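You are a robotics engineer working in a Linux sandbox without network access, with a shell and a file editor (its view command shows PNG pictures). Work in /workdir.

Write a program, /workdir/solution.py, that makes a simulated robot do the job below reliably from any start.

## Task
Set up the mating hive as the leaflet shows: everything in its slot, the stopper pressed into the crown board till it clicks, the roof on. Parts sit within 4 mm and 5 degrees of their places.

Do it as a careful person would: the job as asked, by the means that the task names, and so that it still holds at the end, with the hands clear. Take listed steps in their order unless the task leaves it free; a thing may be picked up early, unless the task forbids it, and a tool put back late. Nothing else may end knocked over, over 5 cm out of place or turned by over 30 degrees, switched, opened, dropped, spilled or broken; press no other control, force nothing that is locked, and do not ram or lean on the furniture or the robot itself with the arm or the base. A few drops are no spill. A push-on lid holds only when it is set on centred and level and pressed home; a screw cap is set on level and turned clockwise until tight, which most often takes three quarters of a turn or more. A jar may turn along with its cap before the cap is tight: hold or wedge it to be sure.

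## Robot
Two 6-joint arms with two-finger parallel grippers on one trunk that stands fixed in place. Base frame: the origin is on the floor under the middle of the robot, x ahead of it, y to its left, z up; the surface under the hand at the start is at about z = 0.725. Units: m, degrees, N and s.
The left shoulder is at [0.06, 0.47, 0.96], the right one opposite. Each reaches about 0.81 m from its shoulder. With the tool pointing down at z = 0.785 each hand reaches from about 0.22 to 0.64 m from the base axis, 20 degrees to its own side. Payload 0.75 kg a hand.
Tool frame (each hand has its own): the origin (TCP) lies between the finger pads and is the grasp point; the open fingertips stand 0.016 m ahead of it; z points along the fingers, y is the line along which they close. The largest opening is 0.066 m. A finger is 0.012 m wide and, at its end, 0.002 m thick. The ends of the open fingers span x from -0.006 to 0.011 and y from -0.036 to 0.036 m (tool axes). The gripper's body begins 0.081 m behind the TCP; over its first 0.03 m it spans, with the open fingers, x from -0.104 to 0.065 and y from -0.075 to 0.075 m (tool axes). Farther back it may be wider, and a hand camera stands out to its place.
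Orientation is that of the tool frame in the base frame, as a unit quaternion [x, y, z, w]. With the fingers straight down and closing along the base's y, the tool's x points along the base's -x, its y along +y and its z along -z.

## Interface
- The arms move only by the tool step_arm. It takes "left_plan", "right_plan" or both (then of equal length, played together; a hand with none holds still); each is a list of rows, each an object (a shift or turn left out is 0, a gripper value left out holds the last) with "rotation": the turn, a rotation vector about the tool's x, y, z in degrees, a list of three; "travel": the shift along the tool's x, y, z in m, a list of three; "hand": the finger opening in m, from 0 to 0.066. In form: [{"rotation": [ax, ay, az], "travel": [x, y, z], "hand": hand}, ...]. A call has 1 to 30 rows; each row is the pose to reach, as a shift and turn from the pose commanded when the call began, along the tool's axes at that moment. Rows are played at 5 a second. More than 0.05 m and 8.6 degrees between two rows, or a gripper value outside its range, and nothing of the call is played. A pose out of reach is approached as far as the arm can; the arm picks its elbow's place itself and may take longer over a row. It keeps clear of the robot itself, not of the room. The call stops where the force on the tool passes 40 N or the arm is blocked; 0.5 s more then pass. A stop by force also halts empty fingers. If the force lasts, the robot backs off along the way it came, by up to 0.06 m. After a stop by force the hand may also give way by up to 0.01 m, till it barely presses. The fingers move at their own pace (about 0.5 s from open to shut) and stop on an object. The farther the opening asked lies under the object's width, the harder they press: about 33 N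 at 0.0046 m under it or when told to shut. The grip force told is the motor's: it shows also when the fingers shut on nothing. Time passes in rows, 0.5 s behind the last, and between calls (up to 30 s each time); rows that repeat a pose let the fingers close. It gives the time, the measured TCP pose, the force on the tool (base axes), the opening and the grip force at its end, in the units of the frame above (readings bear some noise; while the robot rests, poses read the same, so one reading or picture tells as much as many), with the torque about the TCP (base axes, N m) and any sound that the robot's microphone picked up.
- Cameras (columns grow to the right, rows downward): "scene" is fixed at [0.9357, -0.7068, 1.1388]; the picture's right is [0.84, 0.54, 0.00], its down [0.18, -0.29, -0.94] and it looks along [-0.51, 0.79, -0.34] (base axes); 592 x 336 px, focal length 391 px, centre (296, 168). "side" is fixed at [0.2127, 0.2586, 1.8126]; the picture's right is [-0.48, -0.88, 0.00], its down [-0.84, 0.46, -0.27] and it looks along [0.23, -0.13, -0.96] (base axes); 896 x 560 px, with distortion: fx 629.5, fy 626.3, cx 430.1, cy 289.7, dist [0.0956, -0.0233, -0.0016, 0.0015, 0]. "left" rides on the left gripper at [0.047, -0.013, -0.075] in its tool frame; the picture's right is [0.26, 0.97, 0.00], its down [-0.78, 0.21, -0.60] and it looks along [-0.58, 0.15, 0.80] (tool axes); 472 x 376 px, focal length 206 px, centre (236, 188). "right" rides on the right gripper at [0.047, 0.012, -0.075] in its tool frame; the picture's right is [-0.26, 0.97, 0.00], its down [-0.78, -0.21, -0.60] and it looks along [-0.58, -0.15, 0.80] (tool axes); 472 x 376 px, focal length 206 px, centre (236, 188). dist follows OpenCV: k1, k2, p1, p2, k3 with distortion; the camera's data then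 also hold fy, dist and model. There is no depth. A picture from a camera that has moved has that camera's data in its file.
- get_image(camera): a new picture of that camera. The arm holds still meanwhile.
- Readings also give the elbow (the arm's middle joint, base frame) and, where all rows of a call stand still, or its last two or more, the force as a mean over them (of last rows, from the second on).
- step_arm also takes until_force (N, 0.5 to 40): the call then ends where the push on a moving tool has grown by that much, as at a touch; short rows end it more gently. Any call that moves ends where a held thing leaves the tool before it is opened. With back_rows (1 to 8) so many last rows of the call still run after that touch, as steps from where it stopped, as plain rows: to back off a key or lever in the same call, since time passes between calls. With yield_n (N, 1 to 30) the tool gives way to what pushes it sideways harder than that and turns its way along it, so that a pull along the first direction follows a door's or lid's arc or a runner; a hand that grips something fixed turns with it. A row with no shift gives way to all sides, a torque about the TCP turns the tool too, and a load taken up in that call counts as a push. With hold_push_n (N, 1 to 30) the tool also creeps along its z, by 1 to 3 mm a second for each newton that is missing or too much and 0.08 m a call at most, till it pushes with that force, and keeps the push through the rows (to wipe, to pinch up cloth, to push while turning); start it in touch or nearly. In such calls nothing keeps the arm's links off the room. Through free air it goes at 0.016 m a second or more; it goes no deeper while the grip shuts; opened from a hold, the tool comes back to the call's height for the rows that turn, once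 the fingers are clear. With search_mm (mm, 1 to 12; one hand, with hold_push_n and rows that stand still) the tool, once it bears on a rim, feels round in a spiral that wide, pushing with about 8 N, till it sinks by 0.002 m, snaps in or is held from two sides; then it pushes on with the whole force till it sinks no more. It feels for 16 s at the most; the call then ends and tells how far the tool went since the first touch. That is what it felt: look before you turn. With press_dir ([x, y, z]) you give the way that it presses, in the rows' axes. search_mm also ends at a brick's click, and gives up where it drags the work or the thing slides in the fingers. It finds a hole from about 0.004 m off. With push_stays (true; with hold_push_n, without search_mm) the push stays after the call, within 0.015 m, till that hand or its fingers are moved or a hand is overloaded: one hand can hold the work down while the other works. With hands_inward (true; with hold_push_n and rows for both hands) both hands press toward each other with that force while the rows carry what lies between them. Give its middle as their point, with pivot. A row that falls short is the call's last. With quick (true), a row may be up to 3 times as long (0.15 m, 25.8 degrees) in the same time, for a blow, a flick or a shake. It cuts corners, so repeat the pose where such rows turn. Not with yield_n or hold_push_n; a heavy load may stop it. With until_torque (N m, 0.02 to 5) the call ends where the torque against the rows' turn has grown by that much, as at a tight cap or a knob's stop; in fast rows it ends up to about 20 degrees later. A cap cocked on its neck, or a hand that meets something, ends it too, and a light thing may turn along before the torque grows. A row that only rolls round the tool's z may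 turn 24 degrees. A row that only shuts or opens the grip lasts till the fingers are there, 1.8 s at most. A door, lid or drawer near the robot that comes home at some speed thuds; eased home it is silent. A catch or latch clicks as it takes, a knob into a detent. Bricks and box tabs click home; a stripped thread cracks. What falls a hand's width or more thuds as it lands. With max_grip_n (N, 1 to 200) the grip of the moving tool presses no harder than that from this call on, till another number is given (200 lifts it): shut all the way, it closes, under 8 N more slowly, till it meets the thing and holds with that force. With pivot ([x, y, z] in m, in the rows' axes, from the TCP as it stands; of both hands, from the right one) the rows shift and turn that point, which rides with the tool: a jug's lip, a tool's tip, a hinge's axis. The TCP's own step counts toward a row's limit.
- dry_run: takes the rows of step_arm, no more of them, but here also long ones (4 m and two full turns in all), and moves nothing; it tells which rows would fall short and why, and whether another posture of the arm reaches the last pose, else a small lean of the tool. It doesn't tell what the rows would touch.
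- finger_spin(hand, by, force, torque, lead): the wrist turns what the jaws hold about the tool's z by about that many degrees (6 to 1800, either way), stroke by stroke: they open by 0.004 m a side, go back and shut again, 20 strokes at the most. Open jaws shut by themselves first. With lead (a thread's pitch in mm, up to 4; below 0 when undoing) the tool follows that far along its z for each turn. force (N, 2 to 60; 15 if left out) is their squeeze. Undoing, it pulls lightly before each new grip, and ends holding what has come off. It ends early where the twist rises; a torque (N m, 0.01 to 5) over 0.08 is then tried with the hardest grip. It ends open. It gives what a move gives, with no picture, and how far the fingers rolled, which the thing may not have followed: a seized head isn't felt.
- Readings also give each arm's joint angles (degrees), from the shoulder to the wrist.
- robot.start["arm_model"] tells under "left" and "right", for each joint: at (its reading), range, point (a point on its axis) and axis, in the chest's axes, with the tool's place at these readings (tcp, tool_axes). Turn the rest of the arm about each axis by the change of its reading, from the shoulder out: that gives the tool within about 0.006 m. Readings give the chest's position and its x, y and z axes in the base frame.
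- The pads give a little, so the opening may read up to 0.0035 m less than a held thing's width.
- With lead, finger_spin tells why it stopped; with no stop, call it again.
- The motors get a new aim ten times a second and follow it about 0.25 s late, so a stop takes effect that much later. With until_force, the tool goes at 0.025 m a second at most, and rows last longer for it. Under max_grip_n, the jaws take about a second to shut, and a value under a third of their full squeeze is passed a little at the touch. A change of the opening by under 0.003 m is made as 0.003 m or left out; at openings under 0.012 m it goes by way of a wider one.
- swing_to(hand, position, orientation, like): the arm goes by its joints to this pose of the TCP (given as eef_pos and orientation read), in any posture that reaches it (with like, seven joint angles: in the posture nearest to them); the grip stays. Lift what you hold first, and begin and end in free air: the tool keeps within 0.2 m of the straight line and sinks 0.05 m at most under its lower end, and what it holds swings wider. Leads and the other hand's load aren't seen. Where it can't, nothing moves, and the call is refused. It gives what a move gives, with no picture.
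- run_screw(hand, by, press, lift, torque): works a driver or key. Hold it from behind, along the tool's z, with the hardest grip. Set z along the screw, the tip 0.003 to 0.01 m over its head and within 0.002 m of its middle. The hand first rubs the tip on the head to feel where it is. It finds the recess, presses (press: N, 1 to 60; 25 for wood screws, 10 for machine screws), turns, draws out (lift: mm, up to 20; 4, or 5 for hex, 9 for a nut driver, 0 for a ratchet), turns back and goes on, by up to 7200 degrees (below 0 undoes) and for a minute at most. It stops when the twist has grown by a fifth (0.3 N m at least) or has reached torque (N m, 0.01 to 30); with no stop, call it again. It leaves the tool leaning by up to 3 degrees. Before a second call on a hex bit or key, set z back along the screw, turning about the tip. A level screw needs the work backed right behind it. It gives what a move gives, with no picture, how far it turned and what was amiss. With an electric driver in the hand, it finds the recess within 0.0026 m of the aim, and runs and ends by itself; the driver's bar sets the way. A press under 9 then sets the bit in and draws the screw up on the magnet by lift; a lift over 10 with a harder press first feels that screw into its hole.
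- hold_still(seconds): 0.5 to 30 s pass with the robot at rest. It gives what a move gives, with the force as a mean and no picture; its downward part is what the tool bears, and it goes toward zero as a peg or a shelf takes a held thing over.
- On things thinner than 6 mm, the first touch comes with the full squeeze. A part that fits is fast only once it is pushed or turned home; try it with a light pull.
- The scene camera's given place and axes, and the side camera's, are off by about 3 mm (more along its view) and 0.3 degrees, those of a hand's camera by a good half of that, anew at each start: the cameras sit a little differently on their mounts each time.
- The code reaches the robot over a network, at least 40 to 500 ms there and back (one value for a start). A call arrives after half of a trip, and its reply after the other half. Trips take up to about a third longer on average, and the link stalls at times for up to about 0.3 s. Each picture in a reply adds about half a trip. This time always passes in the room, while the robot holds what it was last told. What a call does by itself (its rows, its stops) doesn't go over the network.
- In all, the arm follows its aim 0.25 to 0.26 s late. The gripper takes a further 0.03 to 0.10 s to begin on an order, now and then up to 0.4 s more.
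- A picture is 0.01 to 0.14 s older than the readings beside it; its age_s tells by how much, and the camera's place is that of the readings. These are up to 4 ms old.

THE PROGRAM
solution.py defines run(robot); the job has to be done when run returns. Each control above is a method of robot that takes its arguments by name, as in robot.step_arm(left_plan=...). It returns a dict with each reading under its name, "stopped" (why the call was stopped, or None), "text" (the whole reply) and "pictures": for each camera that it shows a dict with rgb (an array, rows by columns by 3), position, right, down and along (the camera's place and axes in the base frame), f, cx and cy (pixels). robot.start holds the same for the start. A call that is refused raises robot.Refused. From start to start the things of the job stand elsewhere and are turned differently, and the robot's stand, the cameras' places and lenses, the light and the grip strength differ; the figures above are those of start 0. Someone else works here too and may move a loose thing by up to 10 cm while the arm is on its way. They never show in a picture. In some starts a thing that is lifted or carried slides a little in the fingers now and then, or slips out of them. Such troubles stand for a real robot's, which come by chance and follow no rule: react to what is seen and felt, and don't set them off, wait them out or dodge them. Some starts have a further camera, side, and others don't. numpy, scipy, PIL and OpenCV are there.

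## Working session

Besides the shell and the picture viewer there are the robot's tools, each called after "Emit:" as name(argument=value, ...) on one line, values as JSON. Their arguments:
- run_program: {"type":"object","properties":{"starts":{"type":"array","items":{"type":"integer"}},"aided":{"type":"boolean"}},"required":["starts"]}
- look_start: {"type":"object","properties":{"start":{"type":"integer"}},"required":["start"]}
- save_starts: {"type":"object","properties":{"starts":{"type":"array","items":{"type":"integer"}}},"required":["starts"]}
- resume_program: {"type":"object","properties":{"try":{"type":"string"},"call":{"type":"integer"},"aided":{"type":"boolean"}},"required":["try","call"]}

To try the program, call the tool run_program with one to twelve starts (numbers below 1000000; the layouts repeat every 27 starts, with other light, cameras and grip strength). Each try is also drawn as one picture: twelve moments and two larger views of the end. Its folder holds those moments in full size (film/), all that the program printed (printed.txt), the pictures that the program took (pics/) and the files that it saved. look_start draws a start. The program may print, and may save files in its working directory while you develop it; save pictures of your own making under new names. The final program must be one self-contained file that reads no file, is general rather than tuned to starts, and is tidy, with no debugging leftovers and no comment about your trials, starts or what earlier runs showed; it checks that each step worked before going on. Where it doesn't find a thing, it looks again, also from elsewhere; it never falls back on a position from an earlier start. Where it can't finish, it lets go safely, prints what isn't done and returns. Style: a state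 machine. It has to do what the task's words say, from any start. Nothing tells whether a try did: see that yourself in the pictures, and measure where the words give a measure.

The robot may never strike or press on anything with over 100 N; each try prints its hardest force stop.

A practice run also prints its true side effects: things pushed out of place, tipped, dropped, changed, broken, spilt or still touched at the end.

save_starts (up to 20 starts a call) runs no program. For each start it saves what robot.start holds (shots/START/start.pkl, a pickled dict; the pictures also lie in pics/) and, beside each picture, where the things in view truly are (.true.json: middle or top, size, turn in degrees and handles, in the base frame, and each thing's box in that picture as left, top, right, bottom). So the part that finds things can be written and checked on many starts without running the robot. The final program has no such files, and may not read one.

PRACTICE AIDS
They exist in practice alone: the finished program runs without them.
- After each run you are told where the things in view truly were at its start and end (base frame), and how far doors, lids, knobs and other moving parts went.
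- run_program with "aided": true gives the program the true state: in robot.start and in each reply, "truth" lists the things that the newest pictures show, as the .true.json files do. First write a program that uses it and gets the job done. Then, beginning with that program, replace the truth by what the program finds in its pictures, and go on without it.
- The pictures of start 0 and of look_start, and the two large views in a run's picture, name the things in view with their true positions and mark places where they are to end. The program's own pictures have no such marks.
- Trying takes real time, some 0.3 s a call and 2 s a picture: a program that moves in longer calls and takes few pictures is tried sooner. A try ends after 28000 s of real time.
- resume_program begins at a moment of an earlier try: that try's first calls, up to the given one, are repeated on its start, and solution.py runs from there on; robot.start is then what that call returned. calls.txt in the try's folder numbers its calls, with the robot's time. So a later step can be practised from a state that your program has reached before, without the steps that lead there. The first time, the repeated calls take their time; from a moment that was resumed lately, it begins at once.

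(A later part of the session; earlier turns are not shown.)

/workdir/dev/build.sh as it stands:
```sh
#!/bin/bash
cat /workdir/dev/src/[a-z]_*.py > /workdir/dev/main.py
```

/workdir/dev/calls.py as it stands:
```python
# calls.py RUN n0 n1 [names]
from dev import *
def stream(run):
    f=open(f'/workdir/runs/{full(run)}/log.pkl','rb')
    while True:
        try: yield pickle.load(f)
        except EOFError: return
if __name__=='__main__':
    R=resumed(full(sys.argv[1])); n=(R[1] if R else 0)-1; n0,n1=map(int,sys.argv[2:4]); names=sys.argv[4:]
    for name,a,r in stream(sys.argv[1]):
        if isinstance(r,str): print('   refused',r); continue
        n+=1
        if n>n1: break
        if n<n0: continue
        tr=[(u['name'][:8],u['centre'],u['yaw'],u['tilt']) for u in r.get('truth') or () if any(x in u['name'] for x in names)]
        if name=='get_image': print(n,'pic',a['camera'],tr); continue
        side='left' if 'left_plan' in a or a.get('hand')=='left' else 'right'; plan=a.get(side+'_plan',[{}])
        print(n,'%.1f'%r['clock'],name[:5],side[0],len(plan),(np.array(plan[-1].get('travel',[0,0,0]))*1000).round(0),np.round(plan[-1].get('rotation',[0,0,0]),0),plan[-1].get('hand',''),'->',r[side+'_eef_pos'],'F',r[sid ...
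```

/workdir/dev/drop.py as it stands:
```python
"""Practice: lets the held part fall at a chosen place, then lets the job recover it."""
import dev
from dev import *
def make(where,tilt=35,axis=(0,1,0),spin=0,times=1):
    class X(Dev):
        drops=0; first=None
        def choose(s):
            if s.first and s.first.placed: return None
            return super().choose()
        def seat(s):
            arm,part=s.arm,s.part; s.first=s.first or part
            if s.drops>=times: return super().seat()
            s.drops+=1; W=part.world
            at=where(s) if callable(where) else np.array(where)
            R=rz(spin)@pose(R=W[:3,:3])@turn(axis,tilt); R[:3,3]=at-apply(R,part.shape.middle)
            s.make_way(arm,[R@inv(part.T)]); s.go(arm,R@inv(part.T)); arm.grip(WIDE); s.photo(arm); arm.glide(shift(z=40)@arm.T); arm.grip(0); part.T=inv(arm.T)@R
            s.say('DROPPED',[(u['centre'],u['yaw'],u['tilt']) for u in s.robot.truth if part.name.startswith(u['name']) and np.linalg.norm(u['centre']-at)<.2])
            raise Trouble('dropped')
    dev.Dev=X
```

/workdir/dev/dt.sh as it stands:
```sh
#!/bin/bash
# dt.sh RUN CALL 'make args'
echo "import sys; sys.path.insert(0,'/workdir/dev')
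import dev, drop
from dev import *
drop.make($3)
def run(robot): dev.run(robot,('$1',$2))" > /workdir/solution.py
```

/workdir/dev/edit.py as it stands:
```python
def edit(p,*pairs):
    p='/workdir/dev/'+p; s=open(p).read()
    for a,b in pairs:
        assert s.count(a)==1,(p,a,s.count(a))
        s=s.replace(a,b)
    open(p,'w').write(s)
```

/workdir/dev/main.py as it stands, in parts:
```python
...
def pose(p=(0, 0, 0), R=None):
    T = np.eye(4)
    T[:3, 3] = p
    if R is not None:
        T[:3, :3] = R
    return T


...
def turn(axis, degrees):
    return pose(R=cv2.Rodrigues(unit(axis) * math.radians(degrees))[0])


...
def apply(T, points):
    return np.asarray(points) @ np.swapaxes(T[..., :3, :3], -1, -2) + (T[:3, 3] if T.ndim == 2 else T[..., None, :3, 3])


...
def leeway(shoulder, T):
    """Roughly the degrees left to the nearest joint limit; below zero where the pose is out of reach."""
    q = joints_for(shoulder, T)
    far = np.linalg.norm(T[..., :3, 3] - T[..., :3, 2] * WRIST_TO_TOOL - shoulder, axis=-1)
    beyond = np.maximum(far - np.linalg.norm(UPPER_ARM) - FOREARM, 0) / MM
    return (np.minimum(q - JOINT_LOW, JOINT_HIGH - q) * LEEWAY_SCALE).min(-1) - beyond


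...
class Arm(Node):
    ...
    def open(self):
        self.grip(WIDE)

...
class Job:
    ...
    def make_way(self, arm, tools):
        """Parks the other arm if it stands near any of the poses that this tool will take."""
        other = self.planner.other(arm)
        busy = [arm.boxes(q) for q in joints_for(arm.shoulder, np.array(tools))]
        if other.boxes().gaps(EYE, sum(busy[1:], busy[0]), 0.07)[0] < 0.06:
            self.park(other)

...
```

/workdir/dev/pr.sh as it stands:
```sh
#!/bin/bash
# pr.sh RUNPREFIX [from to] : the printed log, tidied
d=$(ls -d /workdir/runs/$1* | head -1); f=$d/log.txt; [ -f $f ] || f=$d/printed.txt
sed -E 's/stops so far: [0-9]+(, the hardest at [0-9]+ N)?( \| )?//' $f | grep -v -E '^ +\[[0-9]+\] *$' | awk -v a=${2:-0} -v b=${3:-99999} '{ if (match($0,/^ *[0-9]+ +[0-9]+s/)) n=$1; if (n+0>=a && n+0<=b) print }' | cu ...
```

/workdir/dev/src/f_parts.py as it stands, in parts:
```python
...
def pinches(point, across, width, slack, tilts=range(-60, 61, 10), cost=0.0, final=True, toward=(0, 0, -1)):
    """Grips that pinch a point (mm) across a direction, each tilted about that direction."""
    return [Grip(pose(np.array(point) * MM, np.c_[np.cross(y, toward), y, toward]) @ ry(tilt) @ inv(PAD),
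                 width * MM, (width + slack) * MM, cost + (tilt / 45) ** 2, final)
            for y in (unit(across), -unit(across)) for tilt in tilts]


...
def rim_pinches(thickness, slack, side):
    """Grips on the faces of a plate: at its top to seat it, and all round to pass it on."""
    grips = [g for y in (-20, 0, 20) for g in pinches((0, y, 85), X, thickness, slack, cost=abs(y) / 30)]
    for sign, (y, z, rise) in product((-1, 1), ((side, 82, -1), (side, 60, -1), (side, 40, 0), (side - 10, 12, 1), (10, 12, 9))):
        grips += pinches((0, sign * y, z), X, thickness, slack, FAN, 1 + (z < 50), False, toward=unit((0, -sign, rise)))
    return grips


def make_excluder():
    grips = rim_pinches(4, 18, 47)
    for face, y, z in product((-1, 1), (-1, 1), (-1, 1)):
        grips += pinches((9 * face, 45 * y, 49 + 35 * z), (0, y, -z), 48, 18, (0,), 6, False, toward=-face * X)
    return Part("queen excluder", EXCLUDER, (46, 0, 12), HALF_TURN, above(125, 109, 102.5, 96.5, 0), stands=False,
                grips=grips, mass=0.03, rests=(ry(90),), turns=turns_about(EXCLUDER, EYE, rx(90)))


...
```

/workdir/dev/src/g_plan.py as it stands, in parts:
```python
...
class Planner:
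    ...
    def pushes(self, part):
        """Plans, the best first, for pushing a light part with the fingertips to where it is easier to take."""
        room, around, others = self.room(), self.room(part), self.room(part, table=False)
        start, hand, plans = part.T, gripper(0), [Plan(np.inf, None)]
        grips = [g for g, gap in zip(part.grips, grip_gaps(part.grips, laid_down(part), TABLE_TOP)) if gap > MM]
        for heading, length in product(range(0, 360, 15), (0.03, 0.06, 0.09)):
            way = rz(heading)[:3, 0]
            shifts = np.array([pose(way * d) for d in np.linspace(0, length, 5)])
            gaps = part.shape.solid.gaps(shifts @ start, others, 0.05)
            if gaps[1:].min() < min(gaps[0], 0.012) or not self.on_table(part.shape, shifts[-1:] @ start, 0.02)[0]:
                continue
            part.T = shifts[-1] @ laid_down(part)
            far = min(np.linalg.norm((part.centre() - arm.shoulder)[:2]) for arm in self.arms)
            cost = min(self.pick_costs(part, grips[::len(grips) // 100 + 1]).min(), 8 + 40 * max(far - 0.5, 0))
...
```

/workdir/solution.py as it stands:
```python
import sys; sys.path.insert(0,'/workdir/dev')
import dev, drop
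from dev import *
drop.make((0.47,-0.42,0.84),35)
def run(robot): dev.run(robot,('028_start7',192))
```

Emit:
resume_program(try="028_start7", call=192, aided=true)

```text
start 7: the program ran to its end; ended at 554 s after 92 calls; force stops 0; side effects: none; picture: runs/031_start7/film.png
truly, at the start (base frame, m): mating hive middle [0.401, 0.02, 0.784], turned 174.0 degrees; fondant feeder middle [0.278, -0.131, 0.773], turned -116.0 degrees; comb frame middle [0.441, -0.148, 0.781], turned -76.0 degrees; comb frame middle [0.451, -0.191, 0.781], turned -76.0 degrees; comb frame middle [0.462, -0.234, 0.781], turned -76.0 degrees; comb frame middle [0.473, -0.276, 0.781], turned -76.0 degrees; queen excluder middle [0.482, -0.315, 0.786], turned -76.0 degrees; entrance slide middle [0.392, -0.393, 0.73], turned 13.0 degrees; crown board middle [0.502, 0.337, 0.736], turned -86.0 degrees; hive roof middle [0.336, 0.306, 0.758], turned -90.0 degrees; stopper middle [0.632, -0.207, 0.736], turned -119.0 degrees; frame holder middle [0.461, -0.229, 0.738], turned -76.0 degrees; slide holder middle [0.31, -0.25, 0.741], turned 0.0 degrees; leaflet middle [0.712, 0.114, 0.858], turned -83.0 degrees
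truly, at the end (base frame, m): mating hive middle [0.401, 0.02, 0.784], turned 174.0 degrees; fondant feeder middle [0.321, 0.018, 0.785], turned -6.0 degrees; comb frame middle [0.415, 0.007, 0.793], turned -6.0 degrees; comb frame middle [0.451, -0.191, 0.781], turned -76.0 degrees; comb frame middle [0.462, -0.234, 0.781], turned -76.0 degrees; comb frame middle [0.473, -0.276, 0.781], turned -76.0 degrees; queen excluder middle [0.354, 0.015, 0.786], turned -6.0 degrees; entrance slide middle [0.448, 0.083, 0.765], turned 174.0 degrees; crown board middle [0.502, 0.337, 0.736], turned -86.0 degrees; hive roof middle [0.336, 0.306, 0.758], turned -90.0 degrees; stopper middle [0.632, -0.207, 0.736], turned -119.0 degrees; frame holder middle [0.461, -0.229, 0.738], turned -76.0 degrees; slide holder middle [0.31, -0.25, 0.741], turned 0.0 degrees; leaflet middle [0.712, 0.114, 0.858], turned -83.0 degrees
Trouble: dropped x1 |  284   554s END placed ['slide', 'exclud', 'feeder', 'fr1'] real 153s
```

```bash
cd /workdir/dev; ./pr.sh 031_start7 205 284 150 | grep -v -E "match (l|r|rl|lr) (hive|roof|feeder|board|leafle|holder)" | head -40; ./dt.sh 028_start7 81 '(0.47,-0.43,0.84),35'
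```

```text
 205   396s match r fr1 0.38/120  0.1s fr1[-1.  1.  1.] y+1 t1/1
 212   419s DROPPED [([0.38, -0.373, 0.746], -164.0, 88), ([0.462, -0.234, 0.781], -76.0, 0), ([0.473, -0.276, 0.781], -76.0, 0)]
Trouble: dropped
 217   430s spot comb frame 1 2 True 0.63/487 [ 0.38 -0.37  0.75] 6.6s fr1[-3. -1.  2.] y+0 t88/88
Taking the comb frame 1
 217   430s take right comb frame 1 tilt 2 q [  26.   19.  137.    4.   21. -166.] w 9.0
 224   456s match r fr1 0.69/189  0.1s fr1[-3. -1.  1.] y+2 t88/88
 227   462s    lower True [ 0.1  0.  -0.6] miss 0.3 F [-2.9 -1.2  1.9]
 228   464s    width 8.9
 231   469s match r fr1 0.63/151  0.2s fr1[-3. -2.  3.] y+2 t86/88
Passing it to the other hand
 232   474s take left comb frame 1 tilt 61 q [-41.   2. 112. -72.  46.  35.] w 18.0
 235   477s match lr fr1 0.53/296  0.3s fr1[-2. -3. -2.] y+1 t67/67
 239   482s match lr fr1 0.48/254  0.3s fr1[-1. -3. -1.] y+1 t66/67
 241   486s    lower True [ 0. -0. -1.] miss 0.4 F [-2.6  2.8  0.3]
 244   492s    width 17.3
 245   492s match l fr1 0.16/112  0.1s fr1[-1. -3. -1.] y+2 t67/67
 251   513s match lr fr1 0.70/312 hive 0.64/992 | off [  0.6  -0.8 115.3] [ 0.3 -0.4 -2. ]  0.7s fr1[-3. -4.  0.] y+0 t1/1 hive[-4. -3. -0.] y+0 t0/0
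 259   528s    lower True [-1.   1.2  0.5] miss 1.7 F [ 6.  -7.4  0.3]
 261   528s match lr fr1 0.46/185 hive 0.60/757 | off [ 2.  -0.6 18.9] [-0.1 -0.2 -0. ]  0.6s fr1[-4. -3. -0.] y+0 t0/0 hive[-4. -3. -0.] y+0 t0/0
 265   532s match lr fr1 0.53/155 hive 0.61/749 | off [ 0.1 -0.2 17.6] [-0.1 -0.2 -0.1]  0.7s fr1[-4. -3. -0.] y+0 t0/0 hive[-4. -3. -0.] y+0 t0/0
 266   535s    lower True [ 0.5 -0.7 -0. ] miss 0.9 F [ 0.5 -0.6  0.4]
 268   535s match lr fr1 0.52/141 hive 0.58/708 | off [-0.5  1.3 12.6] [ 0.2 -0.   0.1]  0.6s fr1[-4. -3. -0.] y+0 t0/1 hive[-4. -3. -0.] y+0 t0/0
 271   540s    lower True [-0.4  0.   1.1] miss 0.6 F [0.  0.5 1.7]
 273   540s match lr fr1 0.52/130 hive 0.59/665 | off [ 0.5 -0.4  7.1] [-0.2  0.   0. ]  0.6s fr1[-5. -3. -1.] y+0 t0/1 hive[-4. -3. -0.] y+0 t0/0
 275   544s    lower True [ 0.6 -0.5 -0.1] miss 0.9 F [ 4.3 -2.8  7.8]
 277   544s match lr fr1 0.49/118 hive 0.60/628 | off [-0.1 -0.2  0.8] [-0.7 -0.3  0. ]  0.7s fr1[-4. -2. -0.] y+0 t1/0 hive[-5. -2. -0.] y+0 t0/0
 284   554s match lr fr1 0.65/263 hive 0.64/1141 | off [ 0.7 -0.2  0.3] [-0.4 -0.7  0.1]  0.7s fr1[-5. -2. -1.] y+0 t1/0 hive[-4. -3. -0.] y+0 t0/0
 284   554s END placed ['slide', 'exclud', 'feeder', 'fr1'] real 153s
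```

Emit:
resume_program(try="028_start7", call=81, aided=true)

```text
start 7: the program ran to its end; ended at 534 s after 138 calls; force stops 0; side effects: none; picture: runs/032_start7/film.png
truly, at the start (base frame, m): mating hive middle [0.401, 0.02, 0.784], turned 174.0 degrees; fondant feeder middle [0.278, -0.131, 0.773], turned -116.0 degrees; comb frame middle [0.441, -0.148, 0.781], turned -76.0 degrees; comb frame middle [0.451, -0.191, 0.781], turned -76.0 degrees; comb frame middle [0.462, -0.234, 0.781], turned -76.0 degrees; comb frame middle [0.473, -0.276, 0.781], turned -76.0 degrees; queen excluder middle [0.482, -0.315, 0.786], turned -76.0 degrees; entrance slide middle [0.392, -0.393, 0.73], turned 13.0 degrees; crown board middle [0.502, 0.337, 0.736], turned -86.0 degrees; hive roof middle [0.336, 0.306, 0.758], turned -90.0 degrees; stopper middle [0.632, -0.207, 0.736], turned -119.0 degrees; frame holder middle [0.461, -0.229, 0.738], turned -76.0 degrees; slide holder middle [0.31, -0.25, 0.741], turned 0.0 degrees; leaflet middle [0.712, 0.114, 0.858], turned -83.0 degrees
truly, at the end (base frame, m): mating hive middle [0.401, 0.02, 0.784], turned 174.0 degrees; fondant feeder middle [0.278, -0.131, 0.773], turned -116.0 degrees; comb frame middle [0.441, -0.148, 0.781], turned -76.0 degrees; comb frame middle [0.451, -0.191, 0.781], turned -76.0 degrees; comb frame middle [0.462, -0.234, 0.781], turned -76.0 degrees; comb frame middle [0.473, -0.276, 0.781], turned -76.0 degrees; queen excluder middle [0.405, -0.407, 0.727], turned -101.0 degrees; entrance slide middle [0.448, 0.083, 0.765], turned 174.0 degrees; crown board middle [0.502, 0.337, 0.736], turned -86.0 degrees; hive roof middle [0.336, 0.306,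 0.758], turned -90.0 degrees; stopper middle [0.632, -0.207, 0.736], turned -119.0 degrees; slide holder middle [0.31, -0.25, 0.741], turned 0.0 degrees; frame holder middle [0.461, -0.229, 0.738], turned -76.0 degrees
Trouble: dropped x1; Trouble: the queen excluder is not between the fingers x6; Trouble: not where it was: queen excluder x4; Not done: queen excluder, fondant feeder, comb frame 1, comb frame 2,  x1 |  219   534s END placed ['slide'] real 212s
```

```bash
cd /workdir/dev; ./pr.sh 032_start7 95 150 150 | grep -v -E "match (l|r|rl|lr) (hive|roof|feeder|board|leafle|holder)" | head -24; python3 calls.py 032_start7 113 124 queen | cut -c1-210
```

```text
  98   234s DROPPED [([0.417, -0.381, 0.741], -89.0, 73)]
Trouble: dropped
 103   243s spot queen excluder 2 True 0.66/191 [ 0.42 -0.38  0.74] 2.9s exclud[-1. -3.  2.] y+0 t106/73
Taking the queen excluder
 103   243s take right queen excluder tilt 16 q [ 11.  22. 128.  31.  32.  29.] w 48.0
 107   258s match r exclud 0.74/85  0.1s exclud[-2. -2.  1.] y-1 t107/73
 112   266s    lower True [-1.3  0.2 -0. ] miss 1.4 F [-1.5 -0.4  0.5]
Trouble: the queen excluder is not between the fingers
Taking the queen excluder
 116   274s take right queen excluder tilt 17 q [  8.  31. 108.  26.  41. 122.] w 48.0
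 120   287s match r exclud 0.70/88  0.1s exclud[-2.  2.  2.] y+3 t97/83
 123   292s    lower True [0.2 0.4 0.2] miss 0.5 F [-3.2 -0.5  2.4]
Trouble: the queen excluder is not between the fingers
Taking the queen excluder
 128   301s take right queen excluder tilt 7 q [ 15.  24. 125.  14.  29.  57.] w 48.0
 132   313s match r exclud 0.71/90  0.1s exclud[-2.  3.  2.] y-5 t90/90
 138   323s    lower True [ 0.1 -0.4 -0.3] miss 0.5 F [-2.8 -0.9  1. ]
Trouble: the queen excluder is not between the fingers
Taking the queen excluder
 143   332s take right queen excluder tilt 0 q [  4.  32. 110.   1.  37.  54.] w 48.0
 145   339s match r  LOST ['queen excluder'] 0.1s holder[-3.  3.  0.] y+0 t0/0 holder[-6.  1.  0.] y+1 t0/0
Trouble: not where it was: queen excluder
 149   346s spot queen excluder 2 True 0.78/236 [ 0.43 -0.43  0.73] 2.8s exclud[-1.  2.  1.] y+63 t90/90
Taking the queen excluder
113 268.2 step_ r 3 [0 0 0] [0 0 0] 0.0 -> [0.3735, -0.3546, 0.7653] F [-1.7, -0.6, 1.0] w 0.0 20.6 [('queen ex', [0.423, -0.395, 0.733], -99.0, 83)] 
114 269.8 step_ r 3 [0 0 0] [0 0 0] 0.066 -> [0.3747, -0.3541, 0.7653] F [0.8, -0.1, 1.3] w 0.0659 0.0 [('queen ex', [0.423, -0.395, 0.733], -99.0, 83)] 
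115 271.9 step_ r 7 [ -1.   5. -48.] [-1. -1. -0.]  -> [0.3752, -0.366, 0.8042] F [0.2, 0.1, -2.9] w 0.0659 0.0 [('queen ex', [0.423, -0.395, 0.733], -99.0, 83)] 
116 273.5 step_ r 5 [  2.   2. -10.] [ 0. -0. -0.]  -> [0.3757, -0.3666, 0.8146] F [-0.9, -0.2, -2.7] w 0.0659 0.2 [('queen ex', [0.423, -0.395, 0.733], -99.0, 83)] 
117 283.2 step_ r 26 [-57.  63. -62.] [ 1.  0. 90.]  -> [0.4607, -0.3876, 0.8808] F [-3.8, 0.3, -0.5] w 0.0659 0.1 [('queen ex', [0.423, -0.395, 0.733], -99.0, 83)] 
118 pic right [('queen ex', [0.423, -0.395, 0.733], -99.0, 83)]
119 286.6 step_ r 9 [-2. 18. 88.] [-9. -4.  9.]  -> [0.4718, -0.3762, 0.7923] F [-3.5, 0.0, 1.3] w 0.0659 0.1 [('queen ex', [0.423, -0.395, 0.733], -99.0, 83)] 
120 pic right [('queen ex', [0.423, -0.395, 0.733], -99.0, 83)]
121 288.9 step_ r 7 [ 0. -0. 21.] [ 0. -0. -0.]  -> [0.4738, -0.3745, 0.7735] F [-0.5, -1.0, 1.5] w 0.0659 0.1 [('queen ex', [0.423, -0.395, 0.733], -99.0, 83)] 
122 290.3 step_ r 4 [-2. -1.  0.] [ 0. -1.  0.]  -> [0.4714, -0.3741, 0.7713] F [-1.7, -1.1, 1.6] w 0.0659 0.0 [('queen ex', [0.423, -0.395, 0.733], -99.0, 83)] 
123 292.2 step_ r 6 [ 1.  1. 20.] [-0. -0. -0.]  -> [0.4718, -0.3713, 0.7523] F [-3.2, -0.5, 2.4] w 0.0659 0.0 [('queen ex', [0.423, -0.395, 0.733], -99.0, 83)] 
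124 293.8 step_ r 3 [0 0 0] [0 0 0] 0.0 -> [0.4725, -0.3706, 0.7518] F [-3.5, -0.6, 1.1] w 0.0 20.5 [('queen ex', [0.412, -0.405, 0.727], 83.0, 90)] 
```

```bash
cd /workdir/dev; cat > /tmp/e.py <<'E'
import sys; sys.path.insert(0,'/workdir/dev')
from edit import edit
edit('src/f_parts.py',
("""    grips = rim_pinches(4, 18, 47)
    for face, y, z in product((-1, 1), (-1, 1), (-1, 1)):
        grips += pinches((9 * face, 45 * y, 49 + 35 * z), (0, y, -z), 48, 18, (0,), 6, False, toward=-face * X)
""",""),("grips=grips, mass=0.03,","grips=rim_pinches(4, 18, 47), mass=0.03,"))
edit('src/g_plan.py',("product(range(0, 360, 15), (0.03, 0.06, 0.09)):","product(range(0, 360, 15), (0.03, 0.06, 0.09)) if grips else ():"))
E
python3 /tmp/e.py; ./build.sh; ./dt.sh 028_start7 474 '(0.42,0.2,0.80),70'
```

```text
(no output)
```

Emit:
resume_program(try="028_start7", call=474, aided=true)

```text
start 7: the program ran to its end; ended at 906 s after 47 calls; force stops 0; side effects: none; picture: runs/033_start7/film.png
truly, at the start (base frame, m): mating hive middle [0.401, 0.02, 0.784], turned 174.0 degrees; fondant feeder middle [0.278, -0.131, 0.773], turned -116.0 degrees; comb frame middle [0.441, -0.148, 0.781], turned -76.0 degrees; comb frame middle [0.451, -0.191, 0.781], turned -76.0 degrees; comb frame middle [0.462, -0.234, 0.781], turned -76.0 degrees; comb frame middle [0.473, -0.276, 0.781], turned -76.0 degrees; queen excluder middle [0.482, -0.315, 0.786], turned -76.0 degrees; entrance slide middle [0.392, -0.393, 0.73], turned 13.0 degrees; crown board middle [0.502, 0.337, 0.736], turned -86.0 degrees; hive roof middle [0.336, 0.306, 0.758], turned -90.0 degrees; stopper middle [0.632, -0.207, 0.736], turned -119.0 degrees; frame holder middle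 [0.461, -0.229, 0.738], turned -76.0 degrees; slide holder middle [0.31, -0.25, 0.741], turned 0.0 degrees; leaflet middle [0.712, 0.114, 0.858], turned -83.0 degrees
truly, at the end (base frame, m): mating hive middle [0.402, 0.02, 0.784], turned 174.0 degrees; entrance slide middle [0.449, 0.082, 0.765], turned 174.0 degrees; crown board middle [0.399, 0.008, 0.848], turned -6.0 degrees; hive roof middle [0.336, 0.306, 0.758], turned -90.0 degrees; stopper middle [0.399, 0.008, 0.848], turned -36.0 degrees; frame holder middle [0.461, -0.229, 0.738], turned -76.0 degrees; slide holder middle [0.31, -0.25, 0.741], turned 0.0 degrees; leaflet middle [0.712, 0.114, 0.858], turned -83.0 degrees
Trouble: no free way for the right arm x1 |  521   906s END placed ['slide', 'exclud', 'feeder', 'fr1', 'fr2', 'fr3', 'fr4', 'board', 'stoppe'] real 70s
```

```bash
cd /workdir/dev; python3 - <<'E'
s=open('drop.py').read()
s=s.replace("""            R=rz(spin)@pose(R=W[:3,:3])@turn(axis,tilt); R[:3,3]=at-apply(R,part.shape.middle)
            s.make_way(arm,[R@inv(part.T)]); s.go(arm,R@inv(part.T)); arm.grip""","""            Rs=[rz(a)@pose(R=W[:3,:3])@turn(axis,k*tilt) for a in ([spin] if spin else range(0,360,20)) for k in(1,-1)]
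            for R in Rs: R[:3,3]=at-apply(R,part.shape.middle)
            for R in sorted(Rs,key=lambda R:-leeway(arm.shoulder,R@inv(part.T))):
                if s.go(arm,R@inv(part.T),must=False): break
            arm.grip""")
open('drop.py','w').write(s)
E
./dt.sh 028_start7 474 '(0.55,-0.43,0.79),55'
```

```text
(no output)
```

Emit:
resume_program(try="028_start7", call=474, aided=true)

```text
start 7: the program ran to its end; ended at 935 s after 65 calls; force stops 0; side effects: none; picture: runs/034_start7/film.png
truly, at the start (base frame, m): mating hive middle [0.401, 0.02, 0.784], turned 174.0 degrees; fondant feeder middle [0.278, -0.131, 0.773], turned -116.0 degrees; comb frame middle [0.441, -0.148, 0.781], turned -76.0 degrees; comb frame middle [0.451, -0.191, 0.781], turned -76.0 degrees; comb frame middle [0.462, -0.234, 0.781], turned -76.0 degrees; comb frame middle [0.473, -0.276, 0.781], turned -76.0 degrees; queen excluder middle [0.482, -0.315, 0.786], turned -76.0 degrees; entrance slide middle [0.392, -0.393, 0.73], turned 13.0 degrees; crown board middle [0.502, 0.337, 0.736], turned -86.0 degrees; hive roof middle [0.336, 0.306, 0.758], turned -90.0 degrees; stopper middle [0.632, -0.207, 0.736], turned -119.0 degrees; frame holder middle [0.461, -0.229, 0.738], turned -76.0 degrees; slide holder middle [0.31, -0.25, 0.741], turned 0.0 degrees; leaflet middle [0.712, 0.114, 0.858], turned -83.0 degrees
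truly, at the end (base frame, m): mating hive middle [0.402, 0.02, 0.784], turned 174.0 degrees; entrance slide middle [0.448, 0.082, 0.765], turned 174.0 degrees; crown board middle [0.399, 0.008, 0.848], turned -6.0 degrees; hive roof middle [0.336, 0.306, 0.758], turned -90.0 degrees; stopper middle [0.399, 0.008, 0.848], turned 41.0 degrees; frame holder middle [0.461, -0.229, 0.738], turned -76.0 degrees; slide holder middle [0.31, -0.25, 0.741], turned 0.0 degrees; leaflet middle [0.712, 0.114, 0.858], turned -83.0 degrees
Trouble: dropped x1 |  539   934s END placed ['slide', 'exclud', 'feeder', 'fr1', 'fr2', 'fr3', 'fr4', 'board', 'stoppe'] real 82s
```

```bash
cd /workdir/dev; ./pr.sh 034_start7 485 520 150 | grep -v -E "match (l|r|rl|lr) (hive|roof|feeder|board|leafle|holder)" | head -14; ./dt.sh 028_start7 247 '(0.40,0.01,0.93),40'
```

```text
 487   842s match r stoppe 0.63/22  0.1s stoppe[-0. -2. -0.] y+30 t1/2
 492   852s DROPPED [([0.555, -0.45, 0.737], -167.0, 84)]
Trouble: dropped
 497   861s spot stopper 2 True 0.70/72 [ 0.56 -0.45  0.74] 1.5s stoppe[-0. -3.  0.] y-7 t85/84
Taking the stopper
 497   861s take right stopper tilt 55 q [ -17.   64.   63.   49.   85. -132.] w 26.0
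 499   868s match r stoppe 0.69/43  0.1s stoppe[-1. -3.  0.] y-7 t85/84
 502   873s match r stoppe 0.65/35  0.1s stoppe[-1. -3.  0.] y-7 t85/84
 506   880s    lower True [-0.8  0.3 -1. ] miss 1.0 F [ 6.2 -2.3 -3.6]
 507   881s    width 24.9
 510   885s match r stoppe 0.36/18  0.1s stoppe[-1. -0. -1.] y-5 t86/84
 515   900s match rl stoppe 0.48/13 hive 0.65/448 board 0.61/172 | off [ 1.9 -2.6 37.5] [-4.1  0.2 -0.1]  0.9s stoppe[-2. -0.  0.] y-48 t4/3 hive[-2. 
 519   908s    lower True [-0.5  0.8  0.3] miss 1.0 F [0.2 0.8 1.9]
```

Emit:
resume_program(try="028_start7", call=247, aided=true)

```text
start 7: the program ran to its end; ended at 1967 s after 442 calls; force stops 0; side effects: none; picture: runs/035_start7/film.png
truly, at the start (base frame, m): mating hive middle [0.401, 0.02, 0.784], turned 174.0 degrees; fondant feeder middle [0.278, -0.131, 0.773], turned -116.0 degrees; comb frame middle [0.441, -0.148, 0.781], turned -76.0 degrees; comb frame middle [0.451, -0.191, 0.781], turned -76.0 degrees; comb frame middle [0.462, -0.234, 0.781], turned -76.0 degrees; comb frame middle [0.473, -0.276, 0.781], turned -76.0 degrees; queen excluder middle [0.482, -0.315, 0.786], turned -76.0 degrees; entrance slide middle [0.392, -0.393, 0.73], turned 13.0 degrees; crown board middle [0.502, 0.337, 0.736], turned -86.0 degrees; hive roof middle [0.336, 0.306, 0.758], turned -90.0 degrees; stopper middle [0.632, -0.207, 0.736], turned -119.0 degrees; frame holder middle [0.461, -0.229, 0.738], turned -76.0 degrees; slide holder middle [0.31, -0.25, 0.741], turned 0.0 degrees; leaflet middle [0.712, 0.114, 0.858], turned -83.0 degrees
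truly, at the end (base frame, m): mating hive middle [0.401, 0.02, 0.784], turned 174.0 degrees; fondant feeder middle [0.321, 0.018, 0.785], turned -6.0 degrees; comb frame middle [0.416, 0.008, 0.793], turned -6.0 degrees; comb frame middle [0.381, 0.031, 0.876], turned 84.0 degrees; comb frame middle [0.462, -0.234, 0.781], turned -76.0 degrees; comb frame middle [0.473, -0.276, 0.781], turned -76.0 degrees; queen excluder middle [0.354, 0.015, 0.786], turned -6.0 degrees; entrance slide middle [0.448, 0.083, 0.765], turned 174.0 degrees; crown board middle [0.502, 0.337, 0.736], turned -86.0 degrees; hive roof middle [0.336, 0.306, 0.758], turned -90.0 degrees; stopper middle [0.632, -0.207, 0.736], turned -119.0 degrees; slide holder middle [0.31, -0.25, 0.741], turned 0.0 degrees; frame holder middle [0.461, -0.229, 0.738], turned -76.0 degrees
Trouble: dropped x1; Trouble: the comb frame 2 is not between the fingers x7; Trouble: not where it was: comb frame 2 x1; Trouble: the right arm cannot reach there x1; Trouble: no way to take the comb frame 2 x1; Trouble: not found: comb frame 2 x2; Not done: comb frame 2, comb frame 3, comb frame 4, crown board, stopp x1 |  689  1966s END placed ['slide', 'exclud', 'feeder', 'fr1'] real 1187s
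```

```bash
cd /workdir/dev; ./pr.sh 035_start7 265 460 140 | grep -E "DROP|spot|take|Trouble|lower|LOST|width|match r* fr2|Push" | head -44; ls ../runs/035_start7/ov | grep -E "sfr2" | head
```

```text
 267   514s DROPPED [([0.416, 0.008, 0.793], -6.0, 0), ([0.38, 0.031, 0.876], 84.0, 61)]
Trouble: dropped
 275   539s spot comb frame 2 2 False  [ 0.32 -0.64  0.73] 4.8s 
 277   550s spot comb frame 2 3 False  [ 0.2  -0.57  0.78] 6.4s 
 279   563s match r hive 0.55/569 leafle 0.53/95 holder 0.56/55 board 0.57/68 LOST ['hive roof'] 1.4s hive[-0. -3. -0.] y+0 t0/0 roof[-0. -3
 279   563s spot comb frame 2 4 False  [ 0.2  -0.58  0.79] 6.3s 
 286   590s spot hive roof 1 True 0.71/185 [0.33 0.3  0.76] 0.6s roof[-3. -2. -0.] y+1 t0/0
 290   601s match l hive 0.51/198 roof 0.47/75 leafle 0.85/79 holder 0.49/15 board 0.73/177 stoppe 0.78/29 fr3 0.69/55 LOST ['slide holder',
 301   631s match r hive 0.44/152 leafle 0.83/53 holder 0.48/216 board 0.58/60 stoppe 0.70/24 fr3 0.32/124 LOST ['hive roof'] 1.8s hive[ 0. 
 302   638s spot hive roof 10 True 0.64/410 [0.33 0.3  0.76] 2.5s roof[-2. -2. -0.] y+1 t0/0
 302   638s spot slide holder 10 True 0.71/221 [ 0.31 -0.25  0.74] 3.1s holder[ 1. -1.  0.] y+0 t0/0
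 302   638s spot comb frame 2 10 False  [ 0.83 -0.47  0.77] 10.6s 
 302   638s spot comb frame 4 10 True 0.64/249 [ 0.47 -0.28  0.78] 2.4s fr4[ 0. -2.  3.] y+0 t1/0
 306   669s spot comb frame 2 2 False  [ 0.8  -0.47  0.79] 7.6s 
 308   679s spot comb frame 2 3 False  [ 0.8  -0.48  0.8 ] 9.3s 
 310   692s spot comb frame 2 4 False  [ 0.8  -0.49  0.8 ] 9.4s 
 329   755s spot comb frame 2 8 False  [ 0.39 -0.63  0.78] 9.8s 
 333   772s spot comb frame 2 2 True 0.35/169 [ 0.47 -0.61  0.77] 7.6s fr2[  -7. -333.  -11.] y-14 t177/0
 333   772s take right comb frame 2 tilt 7 q [-16.  34.  91.  -5.  61. -13.] w 18.0
 335   785s match r fr2 0.59/210  0.2s fr2[  -7. -333.  -11.] y-14 t177/0
 338   789s match r fr2 0.65/284  0.2s fr2[  -6. -332.  -11.] y-14 t176/0
 342   797s    lower True [-0.8 -0.4  0.4] miss 1.0 F [ 0.9 -0.1  2.1]
Trouble: the comb frame 2 is not between the fingers
 346   804s take right comb frame 2 tilt 31 q [-13.  55.  55. -10.  99. -11.] w 18.0
 350   810s match r fr2 0.39/141  0.2s fr2[  -8. -331.  -11.] y-14 t176/0
 354   817s    lower True [-0.8  0.4  0.2] miss 0.9 F [ 8.6 -1.4 -2.7]
Trouble: the comb frame 2 is not between the fingers
 359   826s take right comb frame 2 tilt 6 q [-18.  24. 109.  -2.  41. 163.] w 18.0
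 363   836s match r fr2 0.37/85  0.1s fr2[  -8. -335.  -11.] y-14 t178/0
 366   840s match r fr2 0.36/64  0.1s fr2[  -8. -339.  -11.] y-13 t179/0
 370   845s match r fr2 0.16/82 LOST ['comb frame 2'] 0.1s fr2[  -8. -339.  -11.] y-13 t179/0
Trouble: not where it was: comb frame 2
 375   854s spot comb frame 2 2 False  [ 0.5  -0.65  0.74] 7.3s 
 377   868s spot comb frame 2 3 False  [ 0.47 -0.64  0.73] 10.1s 
 379   883s spot comb frame 2 4 False  [ 0.49 -0.64  0.74] 10.0s 
 389   917s match l hive 0.51/193 roof 0.46/75 leafle 0.86/80 holder 0.50/14 board 0.73/173 stoppe 0.81/28 fr3 0.71/56 fr4 0.25/15 LOST ['sl
 401   953s match r hive 0.44/149 leafle 0.82/53 holder 0.71/151 board 0.58/62 stoppe 0.63/24 fr3 0.40/87 fr4 0.64/104 LOST ['hive roof'] 2.
 402   960s spot hive roof 10 True 0.62/438 [0.34 0.3  0.76] 2.6s roof[-1. -3. -0.] y+0 t0/0
 402   960s spot slide holder 10 True 0.70/214 [ 0.31 -0.25  0.74] 2.5s holder[ 1. -1.  0.] y-0 t0/0
 402   960s spot comb frame 2 10 False  [ 0.81 -0.47  0.76] 12.5s 
 406   988s spot comb frame 2 2 False  [ 0.81 -0.46  0.78] 7.4s 
 408  1002s spot comb frame 2 3 False  [ 0.81 -0.46  0.79] 10.9s 
 410  1016s spot comb frame 2 4 False  [ 0.8  -0.47  0.78] 11.1s 
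 429  1081s spot comb frame 2 8 False  [ 0.41 -0.64  0.77] 10.1s 
0333_sfr2.jpg
0435_sfr2.jpg
0611_sfr2.jpg
```

```bash
cd /workdir; ls; ls dev dev/src runs | head -120; wc -l dev/src/*.py dev/main.py
```

```text
dev
pics
runs
shots
solution.py
start0
v
dev:
__pycache__
build.sh
c1.pkl
c1.py
c2.py
cal.py
cal2.py
calls.py
common.py
dev.py
drop.py
dt.sh
e1.pkl
e1.py
e2.py
e3.py
edit.py
ex.py
f1.py
j1.pkl
j1.py
j2.pkl
j2.py
j3.py
j4.py
j5.pkl
j5.py
j6.py
jc.py
kin.py
lint.py
m1.py
m2.py
m3.py
m4.py
main.py
meas.py
meas2.py
p1.py
p2.py
p3.py
p4.py
pr.sh
r1.py
r2.py
rematch.py
s1.py
s2.py
s3.py
s4.pkl
s4.py
s5.py
s6.py
show.py
src
stub.sh
t1.py
vis.py
world.py
x1.py
x2.py
x3.py
x4.py
x5.py
zz.py

dev/src:
a_geometry.py
b_things.py
c_vision.py
d_search.py
e_arm.py
f_parts.py
g_plan.py
h_job.py

runs:
003_start0
004_start6
004_start8
005_start20
006_start25
007_start3
008_start19
009_start19
010_start19
010_start9
011_start19
012_start19
013_start7
014_start7
015_start7
016_start7
017_start7
018_start7
019_start7
020_start7
021_start7
022_start7
023_start20
023_start6
023_start8
024_start6
025_start2
025_start4
025_start5
025_start6
026_start27
026_start28
026_start29
026_start30
026_start31
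026_start32
026_start33
026_start34
026_start35
026_start36
026_start37
026_start38
   256 dev/src/a_geometry.py
   165 dev/src/b_things.py
   321 dev/src/c_vision.py
   132 dev/src/d_search.py
   207 dev/src/e_arm.py
   173 dev/src/f_parts.py
   415 dev/src/g_plan.py
   567 dev/src/h_job.py
  2236 dev/main.py
  4472 total
```

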